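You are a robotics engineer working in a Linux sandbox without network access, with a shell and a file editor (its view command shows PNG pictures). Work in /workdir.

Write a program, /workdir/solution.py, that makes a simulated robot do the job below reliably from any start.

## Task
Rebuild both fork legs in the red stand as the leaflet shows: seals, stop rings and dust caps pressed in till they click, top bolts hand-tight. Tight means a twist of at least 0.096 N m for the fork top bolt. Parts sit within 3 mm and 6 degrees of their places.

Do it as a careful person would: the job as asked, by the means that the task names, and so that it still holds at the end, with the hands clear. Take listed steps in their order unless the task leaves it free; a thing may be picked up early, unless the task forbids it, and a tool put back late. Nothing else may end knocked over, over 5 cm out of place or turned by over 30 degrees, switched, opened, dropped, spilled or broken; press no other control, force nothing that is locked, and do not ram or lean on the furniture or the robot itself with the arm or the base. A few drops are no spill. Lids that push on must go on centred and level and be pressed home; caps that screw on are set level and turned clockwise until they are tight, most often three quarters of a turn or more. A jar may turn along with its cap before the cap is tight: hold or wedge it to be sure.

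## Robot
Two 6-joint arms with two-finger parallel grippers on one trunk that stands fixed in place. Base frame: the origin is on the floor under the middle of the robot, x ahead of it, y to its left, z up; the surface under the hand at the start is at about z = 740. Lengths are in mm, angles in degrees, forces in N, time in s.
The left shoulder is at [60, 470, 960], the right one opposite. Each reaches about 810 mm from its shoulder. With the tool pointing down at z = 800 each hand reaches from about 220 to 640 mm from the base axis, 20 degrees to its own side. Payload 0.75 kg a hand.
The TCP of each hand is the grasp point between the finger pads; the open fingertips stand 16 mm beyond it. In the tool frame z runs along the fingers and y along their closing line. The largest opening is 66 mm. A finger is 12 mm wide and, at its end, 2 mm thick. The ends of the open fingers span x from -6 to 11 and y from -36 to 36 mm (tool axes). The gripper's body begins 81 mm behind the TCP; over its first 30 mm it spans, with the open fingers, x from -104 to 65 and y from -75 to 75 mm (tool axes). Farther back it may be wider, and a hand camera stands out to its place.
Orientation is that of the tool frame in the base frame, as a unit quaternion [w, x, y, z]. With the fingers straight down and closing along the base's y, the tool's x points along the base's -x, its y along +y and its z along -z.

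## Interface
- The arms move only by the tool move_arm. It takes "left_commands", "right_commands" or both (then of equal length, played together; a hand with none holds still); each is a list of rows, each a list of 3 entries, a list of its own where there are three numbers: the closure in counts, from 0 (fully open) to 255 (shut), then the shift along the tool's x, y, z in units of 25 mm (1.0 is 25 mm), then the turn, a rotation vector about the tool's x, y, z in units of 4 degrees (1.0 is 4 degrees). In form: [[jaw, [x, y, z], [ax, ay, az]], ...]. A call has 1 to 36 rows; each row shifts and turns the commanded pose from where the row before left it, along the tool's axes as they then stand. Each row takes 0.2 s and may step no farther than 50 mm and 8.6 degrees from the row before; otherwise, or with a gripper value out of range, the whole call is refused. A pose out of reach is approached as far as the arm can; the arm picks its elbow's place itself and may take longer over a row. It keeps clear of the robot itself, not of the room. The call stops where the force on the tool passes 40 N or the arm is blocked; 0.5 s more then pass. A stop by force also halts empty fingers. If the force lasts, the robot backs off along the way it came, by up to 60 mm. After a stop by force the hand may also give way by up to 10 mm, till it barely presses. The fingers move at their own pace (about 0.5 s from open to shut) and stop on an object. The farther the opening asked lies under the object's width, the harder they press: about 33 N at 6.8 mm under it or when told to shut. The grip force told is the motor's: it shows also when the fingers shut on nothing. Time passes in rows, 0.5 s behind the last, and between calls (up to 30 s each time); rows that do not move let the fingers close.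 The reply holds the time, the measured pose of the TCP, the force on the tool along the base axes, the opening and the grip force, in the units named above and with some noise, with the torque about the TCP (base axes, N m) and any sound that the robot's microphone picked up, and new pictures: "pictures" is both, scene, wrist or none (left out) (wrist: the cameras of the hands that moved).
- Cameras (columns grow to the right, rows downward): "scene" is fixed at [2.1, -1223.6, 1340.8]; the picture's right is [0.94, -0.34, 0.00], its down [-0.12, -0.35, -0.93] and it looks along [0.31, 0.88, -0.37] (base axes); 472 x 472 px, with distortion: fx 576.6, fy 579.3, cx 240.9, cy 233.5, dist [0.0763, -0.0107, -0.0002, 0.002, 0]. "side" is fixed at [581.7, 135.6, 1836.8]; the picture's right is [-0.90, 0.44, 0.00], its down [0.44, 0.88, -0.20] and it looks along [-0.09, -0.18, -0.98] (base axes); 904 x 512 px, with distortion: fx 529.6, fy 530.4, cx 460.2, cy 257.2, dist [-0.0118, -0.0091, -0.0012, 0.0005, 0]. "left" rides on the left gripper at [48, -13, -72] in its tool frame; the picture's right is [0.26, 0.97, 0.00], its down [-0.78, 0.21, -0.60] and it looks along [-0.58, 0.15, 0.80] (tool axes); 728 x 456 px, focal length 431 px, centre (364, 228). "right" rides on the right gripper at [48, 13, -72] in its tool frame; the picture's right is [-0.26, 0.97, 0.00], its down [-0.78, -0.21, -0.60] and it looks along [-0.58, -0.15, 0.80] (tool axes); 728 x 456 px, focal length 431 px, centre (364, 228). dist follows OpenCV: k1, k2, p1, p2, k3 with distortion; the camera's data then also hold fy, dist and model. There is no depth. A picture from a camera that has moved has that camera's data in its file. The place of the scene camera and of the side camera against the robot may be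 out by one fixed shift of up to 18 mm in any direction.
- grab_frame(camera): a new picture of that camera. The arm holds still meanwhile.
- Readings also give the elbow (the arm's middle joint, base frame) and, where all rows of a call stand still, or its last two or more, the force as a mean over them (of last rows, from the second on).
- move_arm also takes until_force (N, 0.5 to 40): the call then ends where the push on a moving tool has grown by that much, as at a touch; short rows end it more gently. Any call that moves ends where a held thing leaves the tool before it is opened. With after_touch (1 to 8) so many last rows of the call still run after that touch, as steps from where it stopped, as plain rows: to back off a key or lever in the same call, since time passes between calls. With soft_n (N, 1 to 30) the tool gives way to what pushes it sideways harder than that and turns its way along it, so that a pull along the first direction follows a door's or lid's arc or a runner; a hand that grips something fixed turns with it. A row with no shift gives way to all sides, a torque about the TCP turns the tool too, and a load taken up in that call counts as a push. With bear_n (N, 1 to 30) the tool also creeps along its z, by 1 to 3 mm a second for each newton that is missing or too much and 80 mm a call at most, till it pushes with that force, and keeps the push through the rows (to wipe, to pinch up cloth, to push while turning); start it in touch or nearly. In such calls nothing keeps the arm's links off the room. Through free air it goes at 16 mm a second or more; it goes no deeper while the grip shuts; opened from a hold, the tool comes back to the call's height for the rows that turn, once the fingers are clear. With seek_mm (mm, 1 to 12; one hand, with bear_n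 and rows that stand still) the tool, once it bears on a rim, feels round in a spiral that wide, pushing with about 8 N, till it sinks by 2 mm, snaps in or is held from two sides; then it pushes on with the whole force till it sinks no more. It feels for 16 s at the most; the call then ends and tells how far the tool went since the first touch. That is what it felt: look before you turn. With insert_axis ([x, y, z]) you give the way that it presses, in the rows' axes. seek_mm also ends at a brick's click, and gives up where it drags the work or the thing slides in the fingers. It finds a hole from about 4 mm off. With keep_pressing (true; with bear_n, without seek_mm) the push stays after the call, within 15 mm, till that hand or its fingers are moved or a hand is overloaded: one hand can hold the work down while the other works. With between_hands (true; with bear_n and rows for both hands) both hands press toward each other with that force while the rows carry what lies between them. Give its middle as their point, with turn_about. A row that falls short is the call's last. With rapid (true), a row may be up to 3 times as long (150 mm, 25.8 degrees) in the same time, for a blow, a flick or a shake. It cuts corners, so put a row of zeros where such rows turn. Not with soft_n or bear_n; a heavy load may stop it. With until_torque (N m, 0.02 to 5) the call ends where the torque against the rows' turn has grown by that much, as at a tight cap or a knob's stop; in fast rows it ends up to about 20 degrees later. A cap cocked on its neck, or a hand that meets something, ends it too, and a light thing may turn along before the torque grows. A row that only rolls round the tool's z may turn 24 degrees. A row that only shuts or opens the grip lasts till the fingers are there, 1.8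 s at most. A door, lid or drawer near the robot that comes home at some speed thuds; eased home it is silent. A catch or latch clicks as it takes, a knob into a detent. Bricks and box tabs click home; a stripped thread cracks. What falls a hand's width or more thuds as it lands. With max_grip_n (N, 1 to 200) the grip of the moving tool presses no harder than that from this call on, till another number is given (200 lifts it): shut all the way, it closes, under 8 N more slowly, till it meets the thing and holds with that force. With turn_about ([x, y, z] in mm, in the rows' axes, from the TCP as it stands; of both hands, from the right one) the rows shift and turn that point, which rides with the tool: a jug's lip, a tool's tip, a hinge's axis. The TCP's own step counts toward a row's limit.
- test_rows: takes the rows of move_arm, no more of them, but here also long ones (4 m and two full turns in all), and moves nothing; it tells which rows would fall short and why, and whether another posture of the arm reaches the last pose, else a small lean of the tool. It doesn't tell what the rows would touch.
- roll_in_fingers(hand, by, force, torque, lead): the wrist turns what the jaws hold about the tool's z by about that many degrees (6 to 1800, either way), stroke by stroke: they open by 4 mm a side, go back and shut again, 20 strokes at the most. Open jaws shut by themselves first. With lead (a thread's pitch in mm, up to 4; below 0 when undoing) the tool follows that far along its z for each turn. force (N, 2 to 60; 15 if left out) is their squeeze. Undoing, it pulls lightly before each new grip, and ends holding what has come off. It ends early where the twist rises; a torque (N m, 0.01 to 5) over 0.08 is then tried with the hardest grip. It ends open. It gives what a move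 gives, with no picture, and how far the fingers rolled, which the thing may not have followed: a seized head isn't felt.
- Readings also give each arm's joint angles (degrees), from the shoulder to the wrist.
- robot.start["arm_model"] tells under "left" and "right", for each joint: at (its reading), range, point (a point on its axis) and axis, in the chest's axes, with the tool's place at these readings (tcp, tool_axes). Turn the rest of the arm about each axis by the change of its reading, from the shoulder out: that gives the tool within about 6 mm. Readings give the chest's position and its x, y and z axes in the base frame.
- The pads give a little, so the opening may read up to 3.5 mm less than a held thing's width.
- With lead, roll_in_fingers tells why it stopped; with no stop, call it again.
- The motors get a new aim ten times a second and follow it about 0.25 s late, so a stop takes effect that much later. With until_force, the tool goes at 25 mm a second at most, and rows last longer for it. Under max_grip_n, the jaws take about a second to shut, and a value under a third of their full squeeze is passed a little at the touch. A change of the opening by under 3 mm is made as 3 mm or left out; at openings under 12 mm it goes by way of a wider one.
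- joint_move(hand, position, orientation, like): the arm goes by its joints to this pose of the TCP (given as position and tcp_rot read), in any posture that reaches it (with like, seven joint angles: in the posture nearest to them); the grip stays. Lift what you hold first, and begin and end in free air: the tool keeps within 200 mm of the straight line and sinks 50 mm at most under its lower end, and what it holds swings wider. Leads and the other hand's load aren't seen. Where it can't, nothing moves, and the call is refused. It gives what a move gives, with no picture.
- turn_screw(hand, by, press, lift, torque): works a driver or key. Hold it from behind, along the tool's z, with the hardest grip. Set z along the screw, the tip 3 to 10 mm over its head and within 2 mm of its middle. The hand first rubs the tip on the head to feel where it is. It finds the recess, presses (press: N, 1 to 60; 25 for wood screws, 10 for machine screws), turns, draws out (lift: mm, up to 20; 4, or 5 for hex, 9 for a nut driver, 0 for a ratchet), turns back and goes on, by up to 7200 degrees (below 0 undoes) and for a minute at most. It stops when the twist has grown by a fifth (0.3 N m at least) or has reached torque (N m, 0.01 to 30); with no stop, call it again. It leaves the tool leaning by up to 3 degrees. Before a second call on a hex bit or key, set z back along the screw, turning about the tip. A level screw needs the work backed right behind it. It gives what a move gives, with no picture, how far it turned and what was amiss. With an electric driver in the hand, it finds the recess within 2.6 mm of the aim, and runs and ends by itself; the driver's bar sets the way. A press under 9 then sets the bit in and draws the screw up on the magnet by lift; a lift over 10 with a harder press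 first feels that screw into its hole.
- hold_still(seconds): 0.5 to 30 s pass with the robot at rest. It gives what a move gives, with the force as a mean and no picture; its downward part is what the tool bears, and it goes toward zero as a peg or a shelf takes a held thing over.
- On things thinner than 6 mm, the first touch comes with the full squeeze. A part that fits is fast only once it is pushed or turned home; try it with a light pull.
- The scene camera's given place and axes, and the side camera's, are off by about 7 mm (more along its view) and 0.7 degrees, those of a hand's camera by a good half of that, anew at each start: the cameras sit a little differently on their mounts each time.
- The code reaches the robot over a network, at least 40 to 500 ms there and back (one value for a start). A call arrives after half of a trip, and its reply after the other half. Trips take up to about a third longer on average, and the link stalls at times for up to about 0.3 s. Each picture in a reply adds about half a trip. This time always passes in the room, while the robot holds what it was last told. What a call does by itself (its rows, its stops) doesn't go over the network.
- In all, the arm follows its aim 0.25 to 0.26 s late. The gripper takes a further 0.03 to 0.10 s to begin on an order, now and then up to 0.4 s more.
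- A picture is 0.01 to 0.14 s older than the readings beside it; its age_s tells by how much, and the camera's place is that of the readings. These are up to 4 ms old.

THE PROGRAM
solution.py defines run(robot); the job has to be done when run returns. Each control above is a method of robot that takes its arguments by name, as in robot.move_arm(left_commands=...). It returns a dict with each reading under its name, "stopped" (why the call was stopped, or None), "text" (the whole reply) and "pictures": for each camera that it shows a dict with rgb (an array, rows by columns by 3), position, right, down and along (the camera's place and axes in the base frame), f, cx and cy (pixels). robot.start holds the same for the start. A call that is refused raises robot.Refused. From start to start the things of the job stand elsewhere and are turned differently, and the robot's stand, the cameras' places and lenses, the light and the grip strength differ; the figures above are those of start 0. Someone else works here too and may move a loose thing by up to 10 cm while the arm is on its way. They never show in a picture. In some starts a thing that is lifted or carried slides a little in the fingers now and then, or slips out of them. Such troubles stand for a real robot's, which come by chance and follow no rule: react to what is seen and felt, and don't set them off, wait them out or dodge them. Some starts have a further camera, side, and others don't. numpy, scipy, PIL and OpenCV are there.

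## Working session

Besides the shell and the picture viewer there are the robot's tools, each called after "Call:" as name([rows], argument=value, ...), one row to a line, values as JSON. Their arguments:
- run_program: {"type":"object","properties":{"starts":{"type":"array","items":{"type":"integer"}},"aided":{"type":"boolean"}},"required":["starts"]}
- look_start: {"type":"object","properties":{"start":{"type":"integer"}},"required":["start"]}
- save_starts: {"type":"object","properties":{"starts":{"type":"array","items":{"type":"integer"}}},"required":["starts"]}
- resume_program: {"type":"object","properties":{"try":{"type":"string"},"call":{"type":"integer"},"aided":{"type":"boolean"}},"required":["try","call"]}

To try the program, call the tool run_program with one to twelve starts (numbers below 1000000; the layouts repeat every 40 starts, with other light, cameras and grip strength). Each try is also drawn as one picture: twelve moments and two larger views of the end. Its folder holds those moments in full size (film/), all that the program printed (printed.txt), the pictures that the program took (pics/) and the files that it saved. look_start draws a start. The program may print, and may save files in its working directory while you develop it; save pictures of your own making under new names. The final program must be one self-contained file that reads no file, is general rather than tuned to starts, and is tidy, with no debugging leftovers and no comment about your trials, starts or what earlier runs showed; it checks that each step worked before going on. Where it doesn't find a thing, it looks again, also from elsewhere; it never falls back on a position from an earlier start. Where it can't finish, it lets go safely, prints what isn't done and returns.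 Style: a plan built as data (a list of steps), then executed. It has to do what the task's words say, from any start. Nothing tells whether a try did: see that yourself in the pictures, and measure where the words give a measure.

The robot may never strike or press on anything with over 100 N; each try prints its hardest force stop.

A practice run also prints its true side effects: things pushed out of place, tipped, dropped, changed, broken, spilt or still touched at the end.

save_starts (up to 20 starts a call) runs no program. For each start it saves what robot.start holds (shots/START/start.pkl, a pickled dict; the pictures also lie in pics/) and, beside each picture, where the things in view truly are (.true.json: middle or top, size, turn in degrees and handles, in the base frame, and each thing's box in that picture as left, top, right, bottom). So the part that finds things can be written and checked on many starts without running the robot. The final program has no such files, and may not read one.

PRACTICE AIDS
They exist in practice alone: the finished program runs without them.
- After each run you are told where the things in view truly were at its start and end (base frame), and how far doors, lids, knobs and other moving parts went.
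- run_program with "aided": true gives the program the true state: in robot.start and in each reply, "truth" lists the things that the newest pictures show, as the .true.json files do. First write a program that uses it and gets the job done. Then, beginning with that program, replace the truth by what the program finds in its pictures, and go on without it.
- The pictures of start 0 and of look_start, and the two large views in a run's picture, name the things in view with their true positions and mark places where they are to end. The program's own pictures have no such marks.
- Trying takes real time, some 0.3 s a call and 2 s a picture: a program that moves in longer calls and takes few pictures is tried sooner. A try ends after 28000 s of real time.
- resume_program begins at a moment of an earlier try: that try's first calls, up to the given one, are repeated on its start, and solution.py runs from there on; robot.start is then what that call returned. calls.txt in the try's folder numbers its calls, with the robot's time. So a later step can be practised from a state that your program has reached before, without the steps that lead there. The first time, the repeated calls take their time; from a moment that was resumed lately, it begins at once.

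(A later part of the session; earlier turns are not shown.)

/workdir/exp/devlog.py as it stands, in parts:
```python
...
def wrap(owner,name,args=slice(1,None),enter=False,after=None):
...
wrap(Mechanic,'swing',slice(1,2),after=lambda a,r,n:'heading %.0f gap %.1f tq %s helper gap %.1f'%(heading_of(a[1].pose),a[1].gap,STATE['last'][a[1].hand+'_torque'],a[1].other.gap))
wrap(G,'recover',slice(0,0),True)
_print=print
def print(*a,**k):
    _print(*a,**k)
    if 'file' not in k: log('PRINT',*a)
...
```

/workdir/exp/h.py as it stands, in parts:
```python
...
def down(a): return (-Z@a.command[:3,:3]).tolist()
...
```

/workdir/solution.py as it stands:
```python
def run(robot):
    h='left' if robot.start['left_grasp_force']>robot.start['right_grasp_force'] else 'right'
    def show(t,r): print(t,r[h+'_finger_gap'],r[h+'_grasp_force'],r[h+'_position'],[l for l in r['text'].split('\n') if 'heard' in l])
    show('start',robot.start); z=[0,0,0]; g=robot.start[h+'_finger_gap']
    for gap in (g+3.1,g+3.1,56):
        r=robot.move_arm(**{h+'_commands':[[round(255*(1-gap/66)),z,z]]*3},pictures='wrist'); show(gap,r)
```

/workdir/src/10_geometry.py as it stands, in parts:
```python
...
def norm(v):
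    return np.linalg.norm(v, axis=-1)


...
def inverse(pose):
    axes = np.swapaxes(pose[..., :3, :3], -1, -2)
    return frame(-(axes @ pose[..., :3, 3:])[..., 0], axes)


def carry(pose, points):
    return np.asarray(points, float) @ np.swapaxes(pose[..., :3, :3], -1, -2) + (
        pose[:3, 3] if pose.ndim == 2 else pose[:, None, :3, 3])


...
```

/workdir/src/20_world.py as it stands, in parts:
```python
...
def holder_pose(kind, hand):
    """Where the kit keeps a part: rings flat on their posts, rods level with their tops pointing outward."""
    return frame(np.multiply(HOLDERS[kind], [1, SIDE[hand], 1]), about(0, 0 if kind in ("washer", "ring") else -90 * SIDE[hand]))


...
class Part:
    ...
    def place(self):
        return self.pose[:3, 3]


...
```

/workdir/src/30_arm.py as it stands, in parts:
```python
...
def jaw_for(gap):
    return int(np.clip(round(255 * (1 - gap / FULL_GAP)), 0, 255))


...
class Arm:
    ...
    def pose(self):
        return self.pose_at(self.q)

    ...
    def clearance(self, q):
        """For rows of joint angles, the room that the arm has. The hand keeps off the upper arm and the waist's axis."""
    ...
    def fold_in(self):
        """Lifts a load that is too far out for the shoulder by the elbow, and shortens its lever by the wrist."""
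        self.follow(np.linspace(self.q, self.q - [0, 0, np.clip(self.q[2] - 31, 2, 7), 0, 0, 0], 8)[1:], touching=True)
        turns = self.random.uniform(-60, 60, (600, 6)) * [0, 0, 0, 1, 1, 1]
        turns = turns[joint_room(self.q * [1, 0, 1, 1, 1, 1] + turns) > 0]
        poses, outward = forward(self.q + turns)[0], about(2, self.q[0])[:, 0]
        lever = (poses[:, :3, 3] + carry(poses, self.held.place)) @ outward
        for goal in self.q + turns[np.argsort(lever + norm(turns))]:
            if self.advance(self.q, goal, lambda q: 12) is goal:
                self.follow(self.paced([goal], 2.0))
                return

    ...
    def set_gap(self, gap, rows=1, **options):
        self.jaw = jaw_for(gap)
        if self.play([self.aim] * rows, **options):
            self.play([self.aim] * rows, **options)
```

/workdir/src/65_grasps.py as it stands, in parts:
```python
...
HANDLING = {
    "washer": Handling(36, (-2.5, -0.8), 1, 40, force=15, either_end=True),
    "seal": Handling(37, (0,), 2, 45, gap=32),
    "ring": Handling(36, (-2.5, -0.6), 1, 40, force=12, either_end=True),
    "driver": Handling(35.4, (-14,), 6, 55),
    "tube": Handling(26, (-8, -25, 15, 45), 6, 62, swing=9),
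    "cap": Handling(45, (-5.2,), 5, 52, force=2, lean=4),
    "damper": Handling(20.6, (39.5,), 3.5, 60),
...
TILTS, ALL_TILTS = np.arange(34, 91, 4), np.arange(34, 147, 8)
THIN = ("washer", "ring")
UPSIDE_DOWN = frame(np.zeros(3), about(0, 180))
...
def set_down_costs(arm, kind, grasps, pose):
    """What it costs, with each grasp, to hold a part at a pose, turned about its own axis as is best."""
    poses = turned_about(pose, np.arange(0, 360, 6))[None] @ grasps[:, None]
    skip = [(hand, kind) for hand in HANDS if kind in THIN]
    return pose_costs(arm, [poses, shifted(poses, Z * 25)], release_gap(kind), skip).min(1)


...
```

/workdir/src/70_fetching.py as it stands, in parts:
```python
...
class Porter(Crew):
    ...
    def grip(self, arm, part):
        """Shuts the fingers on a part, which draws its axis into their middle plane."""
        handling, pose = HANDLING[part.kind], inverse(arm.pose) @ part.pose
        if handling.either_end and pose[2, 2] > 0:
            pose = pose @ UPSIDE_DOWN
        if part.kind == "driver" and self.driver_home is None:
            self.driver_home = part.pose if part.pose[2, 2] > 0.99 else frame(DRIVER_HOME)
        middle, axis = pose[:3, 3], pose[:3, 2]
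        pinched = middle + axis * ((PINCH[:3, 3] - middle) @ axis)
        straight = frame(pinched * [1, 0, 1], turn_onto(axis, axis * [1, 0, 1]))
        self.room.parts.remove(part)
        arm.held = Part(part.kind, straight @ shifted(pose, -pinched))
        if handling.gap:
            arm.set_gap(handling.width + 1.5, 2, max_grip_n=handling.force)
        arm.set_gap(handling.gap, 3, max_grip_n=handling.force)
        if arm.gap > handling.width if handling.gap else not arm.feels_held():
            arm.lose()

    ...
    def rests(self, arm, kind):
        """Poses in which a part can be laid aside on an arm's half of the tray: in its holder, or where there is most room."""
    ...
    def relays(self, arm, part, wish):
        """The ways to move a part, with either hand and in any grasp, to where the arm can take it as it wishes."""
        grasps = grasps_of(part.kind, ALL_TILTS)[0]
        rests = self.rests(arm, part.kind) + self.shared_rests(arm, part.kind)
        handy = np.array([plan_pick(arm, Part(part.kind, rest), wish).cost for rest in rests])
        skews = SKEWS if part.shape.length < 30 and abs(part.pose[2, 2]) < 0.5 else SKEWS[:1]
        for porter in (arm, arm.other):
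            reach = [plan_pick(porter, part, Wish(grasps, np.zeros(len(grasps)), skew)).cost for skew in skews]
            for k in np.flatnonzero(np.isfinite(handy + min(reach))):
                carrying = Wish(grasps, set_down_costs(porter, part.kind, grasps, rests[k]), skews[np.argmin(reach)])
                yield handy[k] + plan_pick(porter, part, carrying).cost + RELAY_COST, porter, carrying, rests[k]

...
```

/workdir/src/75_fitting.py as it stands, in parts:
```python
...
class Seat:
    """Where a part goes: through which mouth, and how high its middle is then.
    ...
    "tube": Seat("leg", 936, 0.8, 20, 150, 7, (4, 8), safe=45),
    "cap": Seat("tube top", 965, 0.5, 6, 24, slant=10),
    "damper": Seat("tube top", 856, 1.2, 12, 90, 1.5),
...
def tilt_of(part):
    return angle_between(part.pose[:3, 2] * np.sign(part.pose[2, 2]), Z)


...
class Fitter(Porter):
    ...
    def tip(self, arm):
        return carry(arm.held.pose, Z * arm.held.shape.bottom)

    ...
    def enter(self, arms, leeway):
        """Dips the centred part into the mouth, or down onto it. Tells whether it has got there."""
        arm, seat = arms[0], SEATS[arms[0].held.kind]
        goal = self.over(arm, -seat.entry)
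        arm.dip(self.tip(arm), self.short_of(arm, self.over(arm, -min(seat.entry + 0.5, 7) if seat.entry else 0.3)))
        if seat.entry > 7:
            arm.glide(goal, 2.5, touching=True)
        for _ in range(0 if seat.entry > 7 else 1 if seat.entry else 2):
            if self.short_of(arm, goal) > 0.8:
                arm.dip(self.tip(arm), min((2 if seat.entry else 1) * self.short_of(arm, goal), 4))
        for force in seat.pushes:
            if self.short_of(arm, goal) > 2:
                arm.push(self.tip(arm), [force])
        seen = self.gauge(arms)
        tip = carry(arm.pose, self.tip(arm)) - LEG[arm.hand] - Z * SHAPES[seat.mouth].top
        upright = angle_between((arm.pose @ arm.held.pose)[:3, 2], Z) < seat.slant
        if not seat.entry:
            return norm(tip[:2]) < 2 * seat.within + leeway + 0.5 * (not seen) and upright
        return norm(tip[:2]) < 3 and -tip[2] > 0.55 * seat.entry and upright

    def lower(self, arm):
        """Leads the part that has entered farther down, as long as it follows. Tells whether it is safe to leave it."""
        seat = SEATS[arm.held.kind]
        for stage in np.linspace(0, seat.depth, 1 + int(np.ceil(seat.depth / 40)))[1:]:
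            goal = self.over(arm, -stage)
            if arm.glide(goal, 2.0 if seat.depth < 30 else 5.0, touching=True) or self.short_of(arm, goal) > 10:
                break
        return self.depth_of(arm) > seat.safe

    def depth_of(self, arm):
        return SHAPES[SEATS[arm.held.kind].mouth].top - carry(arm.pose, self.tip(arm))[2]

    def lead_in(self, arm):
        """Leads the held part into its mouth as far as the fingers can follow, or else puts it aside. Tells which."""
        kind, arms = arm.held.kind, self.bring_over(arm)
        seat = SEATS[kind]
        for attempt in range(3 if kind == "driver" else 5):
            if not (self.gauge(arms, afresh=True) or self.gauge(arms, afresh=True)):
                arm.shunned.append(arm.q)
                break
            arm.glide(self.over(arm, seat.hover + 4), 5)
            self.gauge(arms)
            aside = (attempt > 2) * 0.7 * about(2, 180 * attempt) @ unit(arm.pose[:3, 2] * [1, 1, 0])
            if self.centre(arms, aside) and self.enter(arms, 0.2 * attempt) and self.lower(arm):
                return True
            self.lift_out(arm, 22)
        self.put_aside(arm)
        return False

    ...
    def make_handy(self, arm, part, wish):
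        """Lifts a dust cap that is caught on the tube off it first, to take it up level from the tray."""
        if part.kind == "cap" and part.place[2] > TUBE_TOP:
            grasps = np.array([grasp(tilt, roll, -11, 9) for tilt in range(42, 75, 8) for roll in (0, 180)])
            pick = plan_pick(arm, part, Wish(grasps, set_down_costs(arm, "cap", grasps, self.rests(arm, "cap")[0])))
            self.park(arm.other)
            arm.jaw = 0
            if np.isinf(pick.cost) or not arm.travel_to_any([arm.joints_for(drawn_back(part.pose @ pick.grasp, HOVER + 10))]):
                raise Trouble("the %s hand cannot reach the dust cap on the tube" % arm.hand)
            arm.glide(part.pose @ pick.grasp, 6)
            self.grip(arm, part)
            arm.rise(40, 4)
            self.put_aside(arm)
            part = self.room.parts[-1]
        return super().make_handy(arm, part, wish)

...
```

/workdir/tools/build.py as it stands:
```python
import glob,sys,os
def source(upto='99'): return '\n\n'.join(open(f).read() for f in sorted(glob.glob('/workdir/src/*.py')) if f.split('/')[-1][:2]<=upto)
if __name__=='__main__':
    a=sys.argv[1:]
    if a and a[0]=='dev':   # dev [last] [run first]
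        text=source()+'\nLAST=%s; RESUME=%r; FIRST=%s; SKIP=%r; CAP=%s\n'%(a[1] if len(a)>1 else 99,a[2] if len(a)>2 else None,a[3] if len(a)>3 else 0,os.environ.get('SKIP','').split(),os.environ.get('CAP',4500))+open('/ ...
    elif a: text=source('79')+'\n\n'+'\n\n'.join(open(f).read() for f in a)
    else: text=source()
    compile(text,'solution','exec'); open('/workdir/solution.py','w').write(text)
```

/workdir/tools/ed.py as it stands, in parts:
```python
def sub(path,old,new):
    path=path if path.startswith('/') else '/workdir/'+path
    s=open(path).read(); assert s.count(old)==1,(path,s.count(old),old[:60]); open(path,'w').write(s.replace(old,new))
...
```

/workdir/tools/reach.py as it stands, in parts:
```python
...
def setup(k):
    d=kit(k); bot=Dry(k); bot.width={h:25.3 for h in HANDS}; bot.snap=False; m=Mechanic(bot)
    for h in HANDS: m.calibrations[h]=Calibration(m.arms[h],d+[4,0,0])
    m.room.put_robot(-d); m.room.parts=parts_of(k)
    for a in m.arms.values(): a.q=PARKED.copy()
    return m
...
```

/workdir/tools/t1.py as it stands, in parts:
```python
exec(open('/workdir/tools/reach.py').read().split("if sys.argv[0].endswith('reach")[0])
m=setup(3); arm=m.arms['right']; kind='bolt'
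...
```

View /workdir/view/a.png

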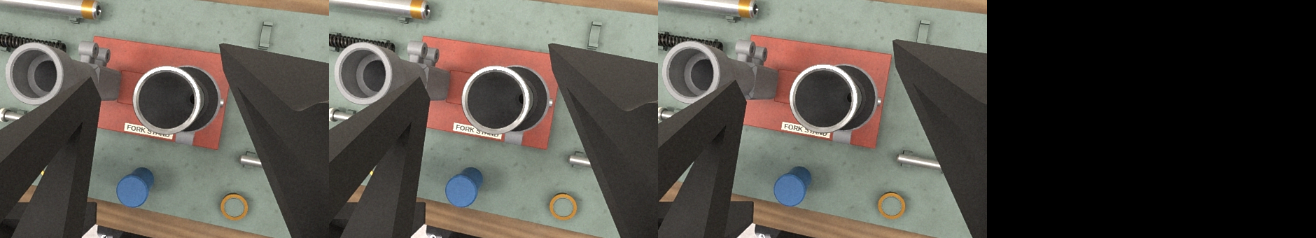

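```bash
cd /workdir; cat > /tmp/e3.py <<'E'
import sys; sys.path.insert(0,'/workdir/tools')
from ed import *
G='src/65_grasps.py'; A='src/30_arm.py'; F='src/70_fetching.py'; T='src/75_fitting.py'; P='src/80_plan.py'
sub(A,"lever = (poses[:, :3, 3] + carry(poses, self.held.place)) @ outward","lever = (poses + poses @ self.held.pose)[:, :3, 3] @ outward")
sub(G,'force=2, lean=4','force=1, lean=4')
sub(F,'''        if handling.gap:
            arm.set_gap(handling.width + 1.5''','''        if part.kind in SOFT:
            arm.set_gap(handling.width + 1.5''')
sub(G,'''THIN = ("washer", "ring")''','''THIN, SOFT = ("washer", "ring"), ("seal", "cap")''')
sub(T,'''Seat("tube top", 965, 0.5, 6, 24, slant=10)''','''Seat("tube top", 965, 0.5, 2.5, slant=6.5)''')
sub(T,'''        if not seat.entry:
            return''','''        if arm.held.kind == "cap":
            return norm(tip[:2]) < 1.1 + leeway and tip[2] < 0.6 and upright
        if not seat.entry:
            return''')
sub(T,'''        return self.depth_of(arm) > seat.safe
''','''        return self.slip_on(arm) if arm.held.kind == "cap" else self.depth_of(arm) > seat.safe

    @staticmethod
    def slip_on(arm):
        """Eases the grip, so that the dust cap on the tube's chamfer springs round and slides down. Feels whether it has."""
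        width = HANDLING["cap"].width
        arm.set_gap(max(arm.gap + 3.1, width + 0.5), 4)
        arm.set_gap(width - 9, 3)
        if arm.gap < width - 6:
            return True
        arm.jaw = jaw_for(0)
        return False
''')
sub(T,'''                arm.shunned.append(arm.q)
                break
''','''                arm.shunned.append(arm.q)
                break
            if kind == "cap" and tilt_of(Part(kind, arm.pose @ arm.held.pose)) > 12:
                break
''')
sub(T,'''set_down_costs(arm, "cap", grasps, self.rests(arm, "cap")[0])''','''np.zeros(len(grasps))''')
sub('exp/devlog.py',"wrap(G,'recover'","wrap(G,'recover'")
E
python3 /tmp/e3.py; grep -n "def carry" -A4 src/10_geometry.py; sed -n 1,140p runs/055_start138/log.txt | grep -v "travel\|refit\|spot" | cut -c1-140 | head -30; sed -n 60,157p src/50_calibration.py
```

```text
80:def carry(pose, points):
81-    return np.asarray(points, float) @ np.swapaxes(pose[..., :3, :3], -1, -2) + (
82-        pose[:3, 3] if pose.ndim == 2 else pose[:, None, :3, 3])
83-
84-
   0      0  > take_stock 
  33    112  PRINT finding the parts: the left hand's views of the tray do not agree
  33    112  > recover 
  33    112  > take_stock 
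  89    303       fit (v36 v19 v25) driver moved [-0.0, -0.4, 1.9] turn 0.5 share 0.87 619
  89    303       fit (v19 v17 v36) washer moved [-0.1, 0.1, -0.1] turn 0.3 share 1.00 384
  89    303       fit (v31 v33) washer moved [-0.1, 0.1, 0.8] turn 0.2 share 1.00 256
  89    303       fit (v17 v22 v18) ring moved [0.2, 0.6, -0.5] turn 0.3 share 0.89 303
  89    303       fit (v31 v33 v37) ring moved [0.0, -0.6, 0.0] turn 0.1 share 0.92 354
  89    303       fit (v17 v22 v25) damper moved [-0.2, -0.0, -0.6] turn 0.3 share 0.63 635
  89    303       fit (v31 v33 v37) damper moved [-0.3, -0.2, -0.1] turn 0.1 share 0.67 667
  89    303       fit (v20 v17 v22) spring moved [-0.2, 0.7, -0.1] turn 0.1 share 0.76 491
  89    303       fit (v31) spring moved [0.6, -0.4, -0.5] turn 0.1 share 0.89 193
  89    303       fit (v20 v18 v17) tube moved [0.0, 0.1, -0.9] turn 0.0 share 0.76 554
  89    303       fit (v34 v31 v32) tube moved [-0.1, -0.3, 0.2] turn 0.0 share 0.78 436
  89    303    > search washer
  89    303    > search seal
  89    303    > search ring
  89    303    > search driver
  89    303    > search tube
  89    303    > search cap
  89    303    > search damper
  89    303    > search spring
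  89    303    > search spacer
  94    338    > search bolt
  94    338  calibration left [ 0.24  0.06  0.17 -0.88  1.06  1.58  5.56  0.71  0.88 -5.6   4.72 -5.41 -0.42  0.04 -0.21]
  94    338  calibration right [-0.89 -0.01 -0.18  2.61  1.24 -2.46  2.99 -1.46 -0.46 -2.55  1.42 -5.45  0.09  0.03 -0.18]
  94    338  parts driver@[335.0, 0.0, 779.0]^[0.0, 0.0, 57.3] cap@[317.5, -486.2, 749.1]^[0.0, 0.9, 57.3] bolt@[344.9, 87.7, 761.6]^[0.7, 1
  94    338  CHECKPOINT 3 call 94 real 253 cpu 44
  94    338  STEP 3 left tube
    """Shifts and turns a view till the green tray, the red plate and the wood round them lie where they belong."""
    rgb = cv2.blur(view.rgb.astype(np.float32), (5, 5))
    redness = np.clip((rgb[..., 0] - rgb[..., 1]) / (rgb.sum(2) + 60), -0.05, 0.22)
    cell, low, high = 4.0, np.array([254, -440]), np.array([626, 440])
    margin = cell * int(slack / cell)
    camera, best = view.camera, (-np.inf, view.camera)
    for angle in np.arange(-6, 6.1, 1.5):
        view.camera = frame(camera[:3, 3], about(2, angle) @ camera[:3, :3])
        points, values, seen = floor_picture(view, redness, low - margin, high + margin, cell, 4)
        kit = points[int(margin / cell):-int(margin / cell), int(margin / cell):-int(margin / cell)]
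        on_tray = (np.abs(kit[..., 0] - 445) < 155) & (np.abs(kit[..., 1]) < 390)
        on_plate = (np.abs(kit[..., 0] - 465) < 65) & (np.abs(kit[..., 1]) < 100)
        expected = np.where(on_plate, 2.0, np.where(on_tray, -1.0, 1.0)).astype(np.float32)
        scores = cv2.matchTemplate(np.where(seen, values - 0.01, 0).astype(np.float32), expected, cv2.TM_CCORR)
        shift = np.array(np.unravel_index(scores.argmax(), scores.shape)) * cell - margin
        if scores.max() > best[0]:
            best = (scores.max(), shifted(view.camera, np.r_[-shift, 0]))
    view.camera = best[1]


def place_view(view, spread, reaches):
    """Corrects a view's camera pose by the kit's edges. Gives the share and the number of edge points met."""
    first = view.camera
    distance = np.median(norm(kit_edges(view)[0] - first[:3, 3]).tolist() or [300])
    pivot = first @ frame(distance * unit([0, -0.2, 1]))
    ahead = inverse(first) @ pivot

    def model(x):
        view.camera = pivot @ inverse(nudge(x)) @ inverse(ahead)
        yield Edges(view, *kit_edges(view), lambda y: ahead @ nudge(y) @ inverse(pivot))

    x, share, count = fit_edges(model, spread, reaches)
    view.camera = pivot @ inverse(nudge(x)) @ inverse(ahead)
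    return share, count


class Calibration:
    """Learns from views of the kit where an arm stands and by how much its readings and its camera are off."""

    def __init__(self, arm, kit):
        self.arm, self.trusted = arm, np.r_[np.zeros(6), -kit, np.zeros(6)]
        self.restart()

    def restart(self):
        """Drops all views and all corrections that have been made since the last full fit."""
        self.views, self.marks = [], []
        self.adopt(self.trusted)

    def mount(self, x):
        return NOMINAL_MOUNT[self.arm.hand] @ nudge(x[9:])

    def camera(self, x, view):
        return shifted(forward(view.q + x[:6])[0], SHOULDER[self.arm.hand] + x[6:9]) @ self.mount(x)

    def adopt(self, x):
        self.x, self.arm.offsets, self.arm.mount = x, x[:6], self.mount(x)
        self.arm.base = SHOULDER[self.arm.hand] + x[6:9]
        for view in self.views:
            view.camera = self.camera(x, view)

    def add(self, view, slack):
        """Takes in a view if the kit is found in it, within about slack of where it is expected."""
        first = view.camera
        for by_colour in (False, True)[slack > 20:]:
            view.camera = first
            if by_colour:
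                match_colours(view, max(slack, 40))
            share, count = place_view(view, [4, 4, 6, 2, 2, 1.2], (28, 12, 4, 2))
            if share > 0.45 and count > 60:
                break
        else:
            view.camera = first
            return False
        points = kit_edges(view)[0]
        points = points[np.linspace(0, len(points) - 1, 30).astype(int)]
        self.views.append(view)
        self.marks.append((points, view.project(points)))

        def misses(x):
            off = [v.pixels(carry(inverse(self.camera(x, v)), p)) - uv for v, (p, uv) in zip(self.views, self.marks)]
            return np.r_[np.ravel(off) / 2, x / CALIBRATION_SPREAD]

        self.adopt(least_squares(misses, self.x, loss="soft_l1", x_scale=CALIBRATION_SPREAD).x)
        return True

    def refine(self):
        """Fits all that is unknown to the edges of the kit and of the fingers in all views at once. Tells whether they agree."""
        def model(x):
            self.adopt(x)
            for view in self.views:
                yield Edges(view, *kit_edges(view), lambda y, view=view: inverse(self.camera(y, view)))
                yield Edges(view, *finger_edges(view), lambda y: inverse(self.mount(y)))

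        x, share, _ = fit_edges(model, CALIBRATION_SPREAD, (4, 4, 3, 2), self.x)
        self.adopt(x)
        if share > 0.5:
            self.trusted = x
        return share > 0.5
```

```bash
cd /workdir; CAP=1000 SKIP="washer seal ring damper spring spacer bolt" python3 tools/build.py dev; cd tools; OMP_NUM_THREADS=1 timeout 100 python3 - <<'E'
exec(open('/workdir/tools/reach.py').read().split("def check")[0])
m=setup(10); a=m.arms['left']; a.q=np.array([-27.,64,45,18,30,57]); a.held=Part('tube',inverse(a.pose)@holder_pose('tube','left')); m.room.parts=[p for p in m.room.parts if not(p.kind=='tube' and p.place[1]>0)]
def follow(path,touching=False,**k): a.q=path[-1]; print(len(path),a.q.round(),a.pose[:3,3].round(),(a.pose@a.held.pose)[:3,3].round(),a.clearance(a.q))
a.follow=follow; print(a.pose[:3,3]); t=time.time(); a.fold_in(); print(time.time()-t)
E
```

```text
[554.58 224.16 793.82]
7 [-27.  64.  38.  18.  30.  57.] [578. 212. 846.] [590. 212. 822.] [25.86]
27 [-27.  64.  38.  59.  83.  -0.] [512. 402. 871.] [514. 420. 850.] [25.86]
1.6571505069732666
```

Call:
run_program(starts=[170,182,189,164,161,168,171,173], aided=true)

```text
start 170: the program ran to its end; ended at 1000 s after 354 calls; force stops 15, the hardest at 40 N; side effects: fork tube is still touched; picture: runs/057_start170/film.png
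truly, at the start (base frame, mm): backing washer middle [477.0, 85.0, 764.0], turned -90.0 degrees; chrome fork tube middle [714.0, 175.0, 768.0], turned 0.0 degrees; damper rod middle [544.0, 130.0, 761.0], turned 0.0 degrees; short fork spring middle [654.0, 150.0, 764.0], turned 0.0 degrees; spring spacer middle [626.0, 285.0, 762.0], turned 176.0 degrees; backing washer middle [477.0, -185.0, 764.0], turned -90.0 degrees; chrome fork tube middle [714.0, -275.0, 768.0], turned -180.0 degrees; damper rod middle [544.0, -230.0, 761.0], turned 180.0 degrees; short fork spring middle [654.0, -250.0, 764.0], turned 180.0 degrees; spring spacer middle [407.0, -269.0, 750.0], turned 92.0 degrees; fork oil seal middle [431.0, 140.0, 751.0], turned 75.0 degrees; wire stop ring middle [477.0, 220.0, 764.0], turned -90.0 degrees; fork dust cap middle [456.0, 305.0, 757.0], turned 61.0 degrees; fork top bolt middle [562.0, 299.0, 761.0], turned 95.0 degrees; fork oil seal middle [593.0, -215.0, 754.0], turned 36.0 degrees; wire stop ring middle [477.0, -320.0, 764.0], turned -90.0 degrees
truly, at the end (base frame, mm): backing washer middle [477.0, 85.0, 764.0], turned -90.0 degrees; chrome fork tube middle [615.0, 12.0, 1097.0], turned -158.0 degrees; damper rod middle [544.0, 130.0, 761.0], turned 0.0 degrees; short fork spring middle [654.0, 150.0, 764.0], turned 0.0 degrees; spring spacer middle [626.0, 285.0, 762.0], turned 176.0 degrees; backing washer middle [477.0, -185.0, 764.0], turned -90.0 degrees; chrome fork tube middle [616.0, -110.0, 936.0], turned -39.0 degrees; damper rod middle [544.0, -230.0, 761.0], turned 180.0 degrees; short fork spring middle [654.0, -250.0, 764.0], turned 180.0 degrees; spring spacer middle [407.0, -269.0, 750.0], turned 92.0 degrees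; fork oil seal middle [431.0, 140.0, 751.0], turned 75.0 degrees; wire stop ring middle [477.0, 220.0, 764.0], turned -90.0 degrees; fork dust cap middle [456.0, 305.0, 757.0], turned 61.0 degrees; fork top bolt middle [562.0, 299.0, 761.0], turned 95.0 degrees; fork oil seal middle [593.0, -215.0, 754.0], turned 36.0 degrees; wire stop ring middle [477.0, -320.0, 764.0], turned -90.0 degrees
right leg, dust cap over the tube and pressed home: the cap does not go into its mouth
left leg, tube in, gold end down: the left arm does not get on

start 182: the program ran to its end; ended at 1002 s after 411 calls; force stops 0; side effects: fork wiper is still touched; picture: runs/057_start182/film.png
truly, at the start (base frame, mm): backing washer middle [477.0, 85.0, 764.0], turned -90.0 degrees; chrome fork tube middle [714.0, 175.0, 768.0], turned 0.0 degrees; damper rod middle [544.0, 130.0, 761.0], turned 0.0 degrees; short fork spring middle [654.0, 150.0, 764.0], turned 0.0 degrees; spring spacer middle [576.0, 248.0, 762.0], turned -78.0 degrees; backing washer middle [477.0, -185.0, 764.0], turned -90.0 degrees; chrome fork tube middle [714.0, -275.0, 768.0], turned -180.0 degrees; damper rod middle [544.0, -230.0, 761.0], turned 180.0 degrees; short fork spring middle [654.0, -250.0, 764.0], turned 180.0 degrees; spring spacer middle [425.0, -426.0, 753.0], turned -172.0 degrees; fork oil seal middle [479.0, -125.0, 754.0], turned -131.0 degrees; wire stop ring middle [477.0, 220.0, 764.0], turned -90.0 degrees; fork dust cap middle [487.0, 22.0, 757.0], turned 118.0 degrees; fork top bolt middle [627.0, 243.0, 761.0], turned 14.0 degrees; fork oil seal middle [599.0, -255.0, 754.0], turned 145.0 degrees; wire stop ring middle [477.0, -320.0, 764.0], turned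 -90.0 degrees
truly, at the end (base frame, mm): backing washer middle [477.0, 85.0, 764.0], turned -90.0 degrees; chrome fork tube middle [714.0, 175.0, 768.0], turned 0.0 degrees; damper rod middle [544.0, 130.0, 761.0], turned 0.0 degrees; short fork spring middle [654.0, 150.0, 764.0], turned 0.0 degrees; spring spacer middle [576.0, 248.0, 762.0], turned -78.0 degrees; backing washer middle [477.0, -185.0, 764.0], turned -90.0 degrees; chrome fork tube middle [615.0, -110.0, 936.0], turned 22.0 degrees; damper rod middle [544.0, -230.0, 761.0], turned 180.0 degrees; short fork spring middle [654.0, -250.0, 764.0], turned -180.0 degrees; spring spacer middle [425.0, -426.0, 753.0], turned -172.0 degrees; fork oil seal middle [479.0, -125.0, 754.0], turned -131.0 degrees; wire stop ring middle [477.0, 220.0, 764.0], turned -90.0 degrees; fork dust cap middle [487.0, 22.0, 757.0], turned 118.0 degrees; fork top bolt middle [627.0, 243.0, 761.0], turned 14.0 degrees; fork oil seal middle [599.0, -255.0, 754.0], turned 145.0 degrees; wire stop ring middle [477.0, -320.0, 764.0], turned -90.0 degrees
right leg, dust cap over the tube and pressed home: the cap does not go into its mouth
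right leg, dust cap over the tube and pressed home: the cap does not go into its mouth

start 189: the program ran to its end; ended at 909 s after 292 calls; force stops 0; side effects: none; picture: runs/057_start189/film.png
truly, at the start (base frame, mm): backing washer middle [427.0, 35.0, 764.0], turned -90.0 degrees; chrome fork tube middle [664.0, 125.0, 768.0], turned 0.0 degrees; damper rod middle [494.0, 80.0, 761.0], turned 0.0 degrees; short fork spring middle [604.0, 100.0, 764.0], turned 0.0 degrees; spring spacer middle [470.0, -25.0, 762.0], turned -87.0 degrees; backing washer middle [427.0, -235.0, 764.0], turned -90.0 degrees; chrome fork tube middle [664.0, -325.0, 768.0], turned -180.0 degrees; damper rod middle [494.0, -280.0, 761.0], turned 180.0 degrees; short fork spring middle [604.0, -300.0, 764.0], turned -180.0 degrees; spring spacer middle [563.0, -359.0, 762.0], turned 64.0 degrees; fork oil seal middle [551.0, 75.0, 754.0], turned -161.0 degrees; wire stop ring middle [427.0, 170.0, 764.0], turned -90.0 degrees; fork dust cap middle [423.0, 248.0, 757.0], turned -54.0 degrees; fork top bolt middle [476.0, 175.0, 761.0], turned 86.0 degrees; fork oil seal middle [381.0, -323.0, 751.0], turned -28.0 degrees; wire stop ring middle [427.0, -370.0, 764.0], turned -90.0 degrees
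truly, at the end (base frame, mm): backing washer middle [427.0, 35.0, 764.0], turned -90.0 degrees; chrome fork tube middle [565.0, -40.0, 936.0], turned 158.0 degrees; damper rod middle [494.0, 80.0, 761.0], turned 0.0 degrees; short fork spring middle [604.0, 100.0, 764.0], turned 0.0 degrees; spring spacer middle [470.0, -25.0, 762.0], turned -87.0 degrees; backing washer middle [427.0, -235.0, 764.0], turned -90.0 degrees; chrome fork tube middle [565.0, -160.0, 936.0], turned -30.0 degrees; damper rod middle [494.0, -280.0, 761.0], turned 180.0 degrees; short fork spring middle [604.0, -300.0, 764.0], turned 180.0 degrees; spring spacer middle [563.0, -359.0, 762.0], turned 64.0 degrees; fork oil seal middle [551.0, 75.0, 754.0], turned -161.0 degrees; wire stop ring middle [427.0, 170.0, 764.0], turned -90.0 degrees; fork dust cap middle [565.0, -40.0, 964.0], turned -142.0 degrees; fork top bolt middle [476.0, 175.0, 761.0], turned 86.0 degrees; fork oil seal middle [381.0, -323.0, 751.0], turned -28.0 degrees; wire stop ring middle [427.0, -370.0, 764.0], turned -90.0 degrees
right leg, dust cap over the tube and pressed home: the cap is not where it was

start 164: the program ran to its end; ended at 1001 s after 320 calls; force stops 2, the hardest at 40 N; side effects: fork wiper is still touched; picture: runs/057_start164/film.png
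truly, at the start (base frame, mm): backing washer middle [377.0, 35.0, 764.0], turned -90.0 degrees; chrome fork tube middle [614.0, 125.0, 768.0], turned 0.0 degrees; damper rod middle [444.0, 80.0, 761.0], turned 0.0 degrees; short fork spring middle [554.0, 100.0, 764.0], turned 0.0 degrees; spring spacer middle [501.0, 224.0, 762.0], turned -155.0 degrees; backing washer middle [377.0, -235.0, 764.0], turned -90.0 degrees; chrome fork tube middle [614.0, -325.0, 768.0], turned -180.0 degrees; damper rod middle [444.0, -280.0, 761.0], turned 180.0 degrees; short fork spring middle [554.0, -300.0, 764.0], turned -180.0 degrees; spring spacer middle [327.0, -357.0, 753.0], turned -44.0 degrees; fork oil seal middle [500.0, 132.0, 754.0], turned 64.0 degrees; wire stop ring middle [377.0, 170.0, 764.0], turned -90.0 degrees; fork dust cap middle [426.0, 254.0, 757.0], turned 166.0 degrees; fork top bolt middle [561.0, 264.0, 761.0], turned -139.0 degrees; fork oil seal middle [466.0, -570.0, 745.0], turned 171.0 degrees; wire stop ring middle [377.0, -370.0, 764.0], turned -90.0 degrees
truly, at the end (base frame, mm): backing washer middle [377.0, 35.0, 764.0], turned -90.0 degrees; chrome fork tube middle [515.0, -40.0, 936.0], turned 155.0 degrees; damper rod middle [444.0, 80.0, 761.0], turned 0.0 degrees; short fork spring middle [554.0, 100.0, 764.0], turned 0.0 degrees; spring spacer middle [501.0, 224.0, 762.0], turned -155.0 degrees; backing washer middle [377.0, -235.0, 764.0], turned -90.0 degrees; chrome fork tube middle [515.0, -160.0, 936.0], turned -23.0 degrees; damper rod middle [444.0, -280.0, 761.0], turned 180.0 degrees; short fork spring middle [554.0, -300.0, 764.0], turned 180.0 degrees; spring spacer middle [327.0, -357.0, 753.0], turned -44.0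 degrees; fork oil seal middle [500.0, 132.0, 754.0], turned 63.0 degrees; wire stop ring middle [377.0, 170.0, 764.0], turned -90.0 degrees; fork dust cap middle [512.0, -40.0, 1083.0], turned 20.0 degrees; fork top bolt middle [561.0, 264.0, 761.0], turned -139.0 degrees; fork oil seal middle [466.0, -570.0, 745.0], turned 171.0 degrees; wire stop ring middle [377.0, -370.0, 764.0], turned -90.0 degrees
left leg, dust cap over the tube and pressed home: the cap is no longer in the left hand
left leg, dust cap over the tube and pressed home: the left arm was stopped in row 4 (left hand): the force on the tool passed its limit at 40 N (the readings are from after the stop); the commanded pose is now the measured one

start 161: the program ran to its end; ended at 878 s after 305 calls; force stops 0; side effects: none; picture: runs/057_start161/film.png
truly, at the start (base frame, mm): backing washer middle [327.0, 35.0, 764.0], turned -90.0 degrees; chrome fork tube middle [564.0, 125.0, 768.0], turned 0.0 degrees; damper rod middle [394.0, 80.0, 761.0], turned 0.0 degrees; short fork spring middle [504.0, 100.0, 764.0], turned 0.0 degrees; spring spacer middle [464.0, 41.0, 762.0], turned -145.0 degrees; backing washer middle [327.0, -235.0, 764.0], turned -90.0 degrees; chrome fork tube middle [564.0, -325.0, 768.0], turned -180.0 degrees; damper rod middle [394.0, -280.0, 761.0], turned 180.0 degrees; short fork spring middle [504.0, -300.0, 764.0], turned 180.0 degrees; spring spacer middle [304.0, -325.0, 762.0], turned 12.0 degrees; fork oil seal middle [336.0, -6.0, 754.0], turned 86.0 degrees; wire stop ring middle [327.0, 170.0, 764.0], turned -90.0 degrees; fork dust cap middle [308.0, 255.0, 757.0], turned 61.0 degrees; fork top bolt middle [431.0, 99.0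, 761.0], turned 78.0 degrees; fork oil seal middle [364.0, -532.0, 745.0], turned 53.0 degrees; wire stop ring middle [327.0, -370.0, 764.0], turned -90.0 degrees
truly, at the end (base frame, mm): backing washer middle [327.0, 35.0, 764.0], turned -90.0 degrees; chrome fork tube middle [465.0, -40.0, 936.0], turned 126.0 degrees; damper rod middle [394.0, 80.0, 761.0], turned 0.0 degrees; short fork spring middle [504.0, 100.0, 764.0], turned 0.0 degrees; spring spacer middle [464.0, 41.0, 762.0], turned -145.0 degrees; backing washer middle [327.0, -235.0, 764.0], turned -90.0 degrees; chrome fork tube middle [465.0, -160.0, 936.0], turned -37.0 degrees; damper rod middle [394.0, -280.0, 761.0], turned 180.0 degrees; short fork spring middle [504.0, -300.0, 764.0], turned 180.0 degrees; spring spacer middle [304.0, -325.0, 762.0], turned 12.0 degrees; fork oil seal middle [336.0, -6.0, 754.0], turned 86.0 degrees; wire stop ring middle [327.0, 170.0, 764.0], turned -90.0 degrees; fork dust cap middle [465.0, -40.0, 964.0], turned -63.0 degrees; fork top bolt middle [431.0, 99.0, 761.0], turned 78.0 degrees; fork oil seal middle [364.0, -532.0, 745.0], turned 53.0 degrees; wire stop ring middle [327.0, -370.0, 764.0], turned -90.0 degrees
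left leg, dust cap over the tube and pressed home: the cap is no longer in the left hand

start 168: the program ran to its end; ended at 1003 s after 399 calls; force stops 1, the hardest at 40 N; side effects: fork wiper is still touched; picture: runs/057_start168/film.png
truly, at the start (base frame, mm): backing washer middle [377.0, 85.0, 764.0], turned -90.0 degrees; chrome fork tube middle [614.0, 175.0, 768.0], turned 0.0 degrees; damper rod middle [444.0, 130.0, 761.0], turned 0.0 degrees; short fork spring middle [554.0, 150.0, 764.0], turned 0.0 degrees; spring spacer middle [588.0, 353.0, 753.0], turned -171.0 degrees; backing washer middle [377.0, -185.0, 764.0], turned -90.0 degrees; chrome fork tube middle [614.0, -275.0, 768.0], turned -180.0 degrees; damper rod middle [444.0, -230.0, 761.0], turned 180.0 degrees; short fork spring middle [554.0, -250.0, 764.0], turned -180.0 degrees; spring spacer middle [555.0, -339.0, 762.0], turned -46.0 degrees; fork oil seal middle [336.0, 207.0, 753.0], turned -51.0 degrees; wire stop ring middle [377.0, 220.0, 764.0], turned -90.0 degrees; fork dust cap middle [428.0, 293.0, 757.0], turned 114.0 degrees; fork top bolt middle [395.0, 136.0, 761.0], turned -133.0 degrees; fork oil seal middle [472.0, -389.0, 754.0], turned -42.0 degrees; wire stop ring middle [377.0, -320.0, 764.0], turned -90.0 degrees
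truly, at the end (base frame, mm): backing washer middle [377.0, 85.0, 764.0], turned -90.0 degrees; chrome fork tube middle [515.0, 10.0, 936.0], turned 173.0 degrees; damper rod middle [444.0, 130.0, 761.0], turned 0.0 degrees; short fork spring middle [554.0, 150.0, 764.0], turned 0.0 degrees; spring spacer middle [588.0, 353.0, 753.0], turned -171.0 degrees; backing washer middle [377.0, -185.0, 764.0], turned -90.0 degrees; chrome fork tube middle [515.0, -110.0, 936.0], turned -11.0 degrees; damper rod middle [444.0, -230.0, 761.0], turned 180.0 degrees; short fork spring middle [554.0, -250.0, 764.0], turned -180.0 degrees; spring spacer middle [555.0, -339.0, 762.0], turned -46.0 degrees; fork oil seal middle [335.0, 207.0, 753.0], turned -51.0 degrees; wire stop ring middle [377.0, 220.0, 764.0], turned -90.0 degrees; fork dust cap middle [547.0, 115.0, 1033.0], turned -61.0 degrees; fork top bolt middle [395.0, 136.0, 761.0], turned -133.0 degrees; fork oil seal middle [472.0, -389.0, 754.0], turned -42.0 degrees; wire stop ring middle [377.0, -320.0, 764.0], turned -90.0 degrees
left leg, dust cap over the tube and pressed home: the left arm was stopped in row 4 (left hand): the force on the tool passed its limit at 40 N (the readings are from after the stop); the commanded pose is now the measured one
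left leg, dust cap over the tube and pressed home: the cap does not go into its mouth

start 171: the program ran to its end; ended at 1003 s after 361 calls; force stops 0; side effects: fork wiper is still touched; picture: runs/057_start171/film.png
truly, at the start (base frame, mm): backing washer middle [377.0, 35.0, 764.0], turned -90.0 degrees; chrome fork tube middle [614.0, 125.0, 768.0], turned 0.0 degrees; damper rod middle [444.0, 80.0, 761.0], turned 0.0 degrees; short fork spring middle [554.0, 100.0, 764.0], turned 0.0 degrees; spring spacer middle [501.0, 37.0, 762.0], turned -113.0 degrees; backing washer middle [377.0, -235.0, 764.0], turned -90.0 degrees; chrome fork tube middle [614.0, -325.0, 768.0], turned -180.0 degrees; damper rod middle [444.0, -280.0, 761.0], turned 180.0 degrees; short fork spring middle [554.0, -300.0, 764.0], turned -180.0 degrees; spring spacer middle [492.0, -369.0, 762.0], turned -52.0 degrees; fork oil seal middle [364.0, -163.0, 754.0], turned 123.0 degrees; wire stop ring middle [377.0, 170.0, 764.0], turned -90.0 degrees; fork dust cap middle [406.0, 253.0, 757.0], turned 158.0 degrees; fork top bolt middle [500.0, 202.0, 761.0], turned -161.0 degrees; fork oil seal middle [377.0, -305.0, 754.0], turned -90.0 degrees; wire stop ring middle [377.0, -370.0, 764.0], turned -90.0 degrees
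truly, at the end (base frame, mm): backing washer middle [377.0, 35.0, 764.0], turned -90.0 degrees; chrome fork tube middle [515.0, -40.0, 936.0], turned 158.0 degrees; damper rod middle [444.0, 80.0, 761.0], turned 0.0 degrees; short fork spring middle [554.0, 100.0, 764.0], turned 0.0 degrees; spring spacer middle [501.0, 37.0, 762.0], turned -113.0 degrees; backing washer middle [377.0, -235.0, 764.0], turned -90.0 degrees; chrome fork tube middle [515.0, -160.0, 936.0], turned -24.0 degrees; damper rod middle [444.0, -280.0, 761.0], turned 180.0 degrees; short fork spring middle [554.0, -300.0, 764.0], turned -180.0 degrees; spring spacer middle [492.0, -369.0, 762.0], turned -52.0 degrees; fork oil seal middle [364.0, -163.0, 754.0], turned 123.0 degrees; wire stop ring middle [377.0, 170.0, 764.0], turned -90.0 degrees; fork dust cap middle [517.0, -41.0, 1074.0], turned 4.0 degrees; fork top bolt middle [500.0, 202.0, 761.0], turned -161.0 degrees; fork oil seal middle [377.0, -305.0, 754.0], turned -90.0 degrees; wire stop ring middle [377.0, -370.0, 764.0], turned -90.0 degrees
left leg, dust cap over the tube and pressed home: the cap does not go into its mouth

start 173: the program ran to its end; ended at 931 s after 363 calls; force stops 0; side effects: none; picture: runs/057_start173/film.png
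truly, at the start (base frame, mm): backing washer middle [327.0, 35.0, 764.0], turned -90.0 degrees; chrome fork tube middle [564.0, 125.0, 768.0], turned 0.0 degrees; damper rod middle [394.0, 80.0, 761.0], turned 0.0 degrees; short fork spring middle [504.0, 100.0, 764.0], turned 0.0 degrees; spring spacer middle [450.0, 118.0, 762.0], turned -9.0 degrees; backing washer middle [327.0, -235.0, 764.0], turned -90.0 degrees; chrome fork tube middle [564.0, -325.0, 768.0], turned -180.0 degrees; damper rod middle [394.0, -280.0, 761.0], turned 180.0 degrees; short fork spring middle [504.0, -300.0, 764.0], turned 180.0 degrees; spring spacer middle [458.0, -568.0, 753.0], turned -8.0 degrees; fork oil seal middle [315.0, 122.0, 754.0], turned 31.0 degrees; wire stop ring middle [327.0, 170.0, 764.0], turned -90.0 degrees; fork dust cap middle [341.0, 244.0, 757.0], turned -70.0 degrees; fork top bolt middle [448.0, 57.0, 761.0], turned -127.0 degrees; fork oil seal middle [419.0, -411.0, 754.0], turned 162.0 degrees; wire stop ring middle [327.0, -370.0, 764.0], turned -90.0 degrees
truly, at the end (base frame, mm): backing washer middle [327.0, 35.0, 764.0], turned -90.0 degrees; chrome fork tube middle [465.0, -40.0, 936.0], turned 158.0 degrees; damper rod middle [394.0, 80.0, 761.0], turned 0.0 degrees; short fork spring middle [504.0, 100.0, 764.0], turned 0.0 degrees; spring spacer middle [450.0, 118.0, 762.0], turned -9.0 degrees; backing washer middle [327.0, -235.0, 764.0], turned -90.0 degrees; chrome fork tube middle [465.0, -160.0, 936.0], turned -37.0 degrees; damper rod middle [394.0, -280.0, 761.0], turned 180.0 degrees; short fork spring middle [504.0, -300.0, 764.0], turned -180.0 degrees; spring spacer middle [458.0, -568.0, 753.0], turned -8.0 degrees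; fork oil seal middle [315.0, 122.0, 754.0], turned 31.0 degrees; wire stop ring middle [327.0, 170.0, 764.0], turned -90.0 degrees; fork dust cap middle [465.0, -40.0, 964.0], turned -161.0 degrees; fork top bolt middle [448.0, 57.0, 761.0], turned -127.0 degrees; fork oil seal middle [419.0, -411.0, 754.0], turned 162.0 degrees; wire stop ring middle [327.0, -370.0, 764.0], turned -90.0 degrees
right leg, dust cap over the tube and pressed home: the cap is no longer in the right hand
```

```bash
cd /workdir; ls runs | tail -12; timeout 100 python3 tools/capent.py 057 | cut -c1-200 | head -90
```

```text
055_start138
055_start142
055_start149
056_start128
057_start161
057_start164
057_start168
057_start170
057_start171
057_start173
057_start182
057_start189
start161 rF e1.5 z0.2 42.1/2.9>42.1 (t1 e1.3 z0.4) | rT e0.5 z-0.3 42.1/3.2>42.1 (t2 e0.8 z-0.3) | lT e0.5 z0.1 41.9/3.2>41.9 (t2 e0.9 z-1.5) [3]
start164 rT e1.7 z-0.1 41.6/3.4>41.6 (t1 e0.7 z-0.4) | rT e1.0 z-0.9 43.8/3.0>43.8 (t5 e0.5 z-2.0) | lT e0.6 z0.6 41.9/3.2>41.9 (t6 e0.9 z0.0) [4]
start168 rT e1.3 z-0.8 42.8/2.5>42.8 (t4 e0.5 z-1.0) | rT e0.8 z-1.1 44.2/3.8>44.2 (t4 e0.6 z-3.7) | lT e1.6 z1.1 42.6/2.4>42.6 (t5 e0.1 z-0.1) [8]
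start170 rF e1.7 z3.8 41.8/3.7>41.8 (t2 e1.5 z3.4) | rF e0.7 z2.6 41.8/4.1>41.8 (t1 e0.2 z2.7) | rT e1.3 z0.6 41.8/3.2>41.8 (t1 e1.1 z0.5) [9]
start171 rT e1.0 z0.3 41.7/3.2>41.7 (t1 e0.4 z-0.6) | lT e0.5 z-1.3 43.4/1.4>43.4 (t3 e0.6 z-1.5) [6]
start173 rT e0.8 z0.0 42.0/3.5>42.0 (t1 e0.7 z-0.5) | rT e0.6 z-1.3 42.8/2.3>42.8 (t3 e0.6 z-0.4) | lT e0.9 z-1.0 42.1/2.8>42.3 (t2 e1.1 z-1.5) [5]
start182 rF e1.4 z2.5 45.0/1.1>45.0 (t0 e0.7 z4.5) | rF e1.4 z-2.6 45.0/1.1>45.0 (t1 e1.8 z-4.0) | rT e0.7 z-5.3 44.0/1.3>44.0 (t6 e0.6 z-4.5) | rT e0.9 z0.6 43.1/1.5>43.1 (t2 e0.2 z0.5) | r? e0.1 z-0
start189 rT e1.1 z-1.3 42.5/2.5>42.5 (t1 e0.4 z-1.1) | lT e0.6 z-1.4 43.3/1.1>43.3 (t1 e0.5 z-1.3) [2]
```

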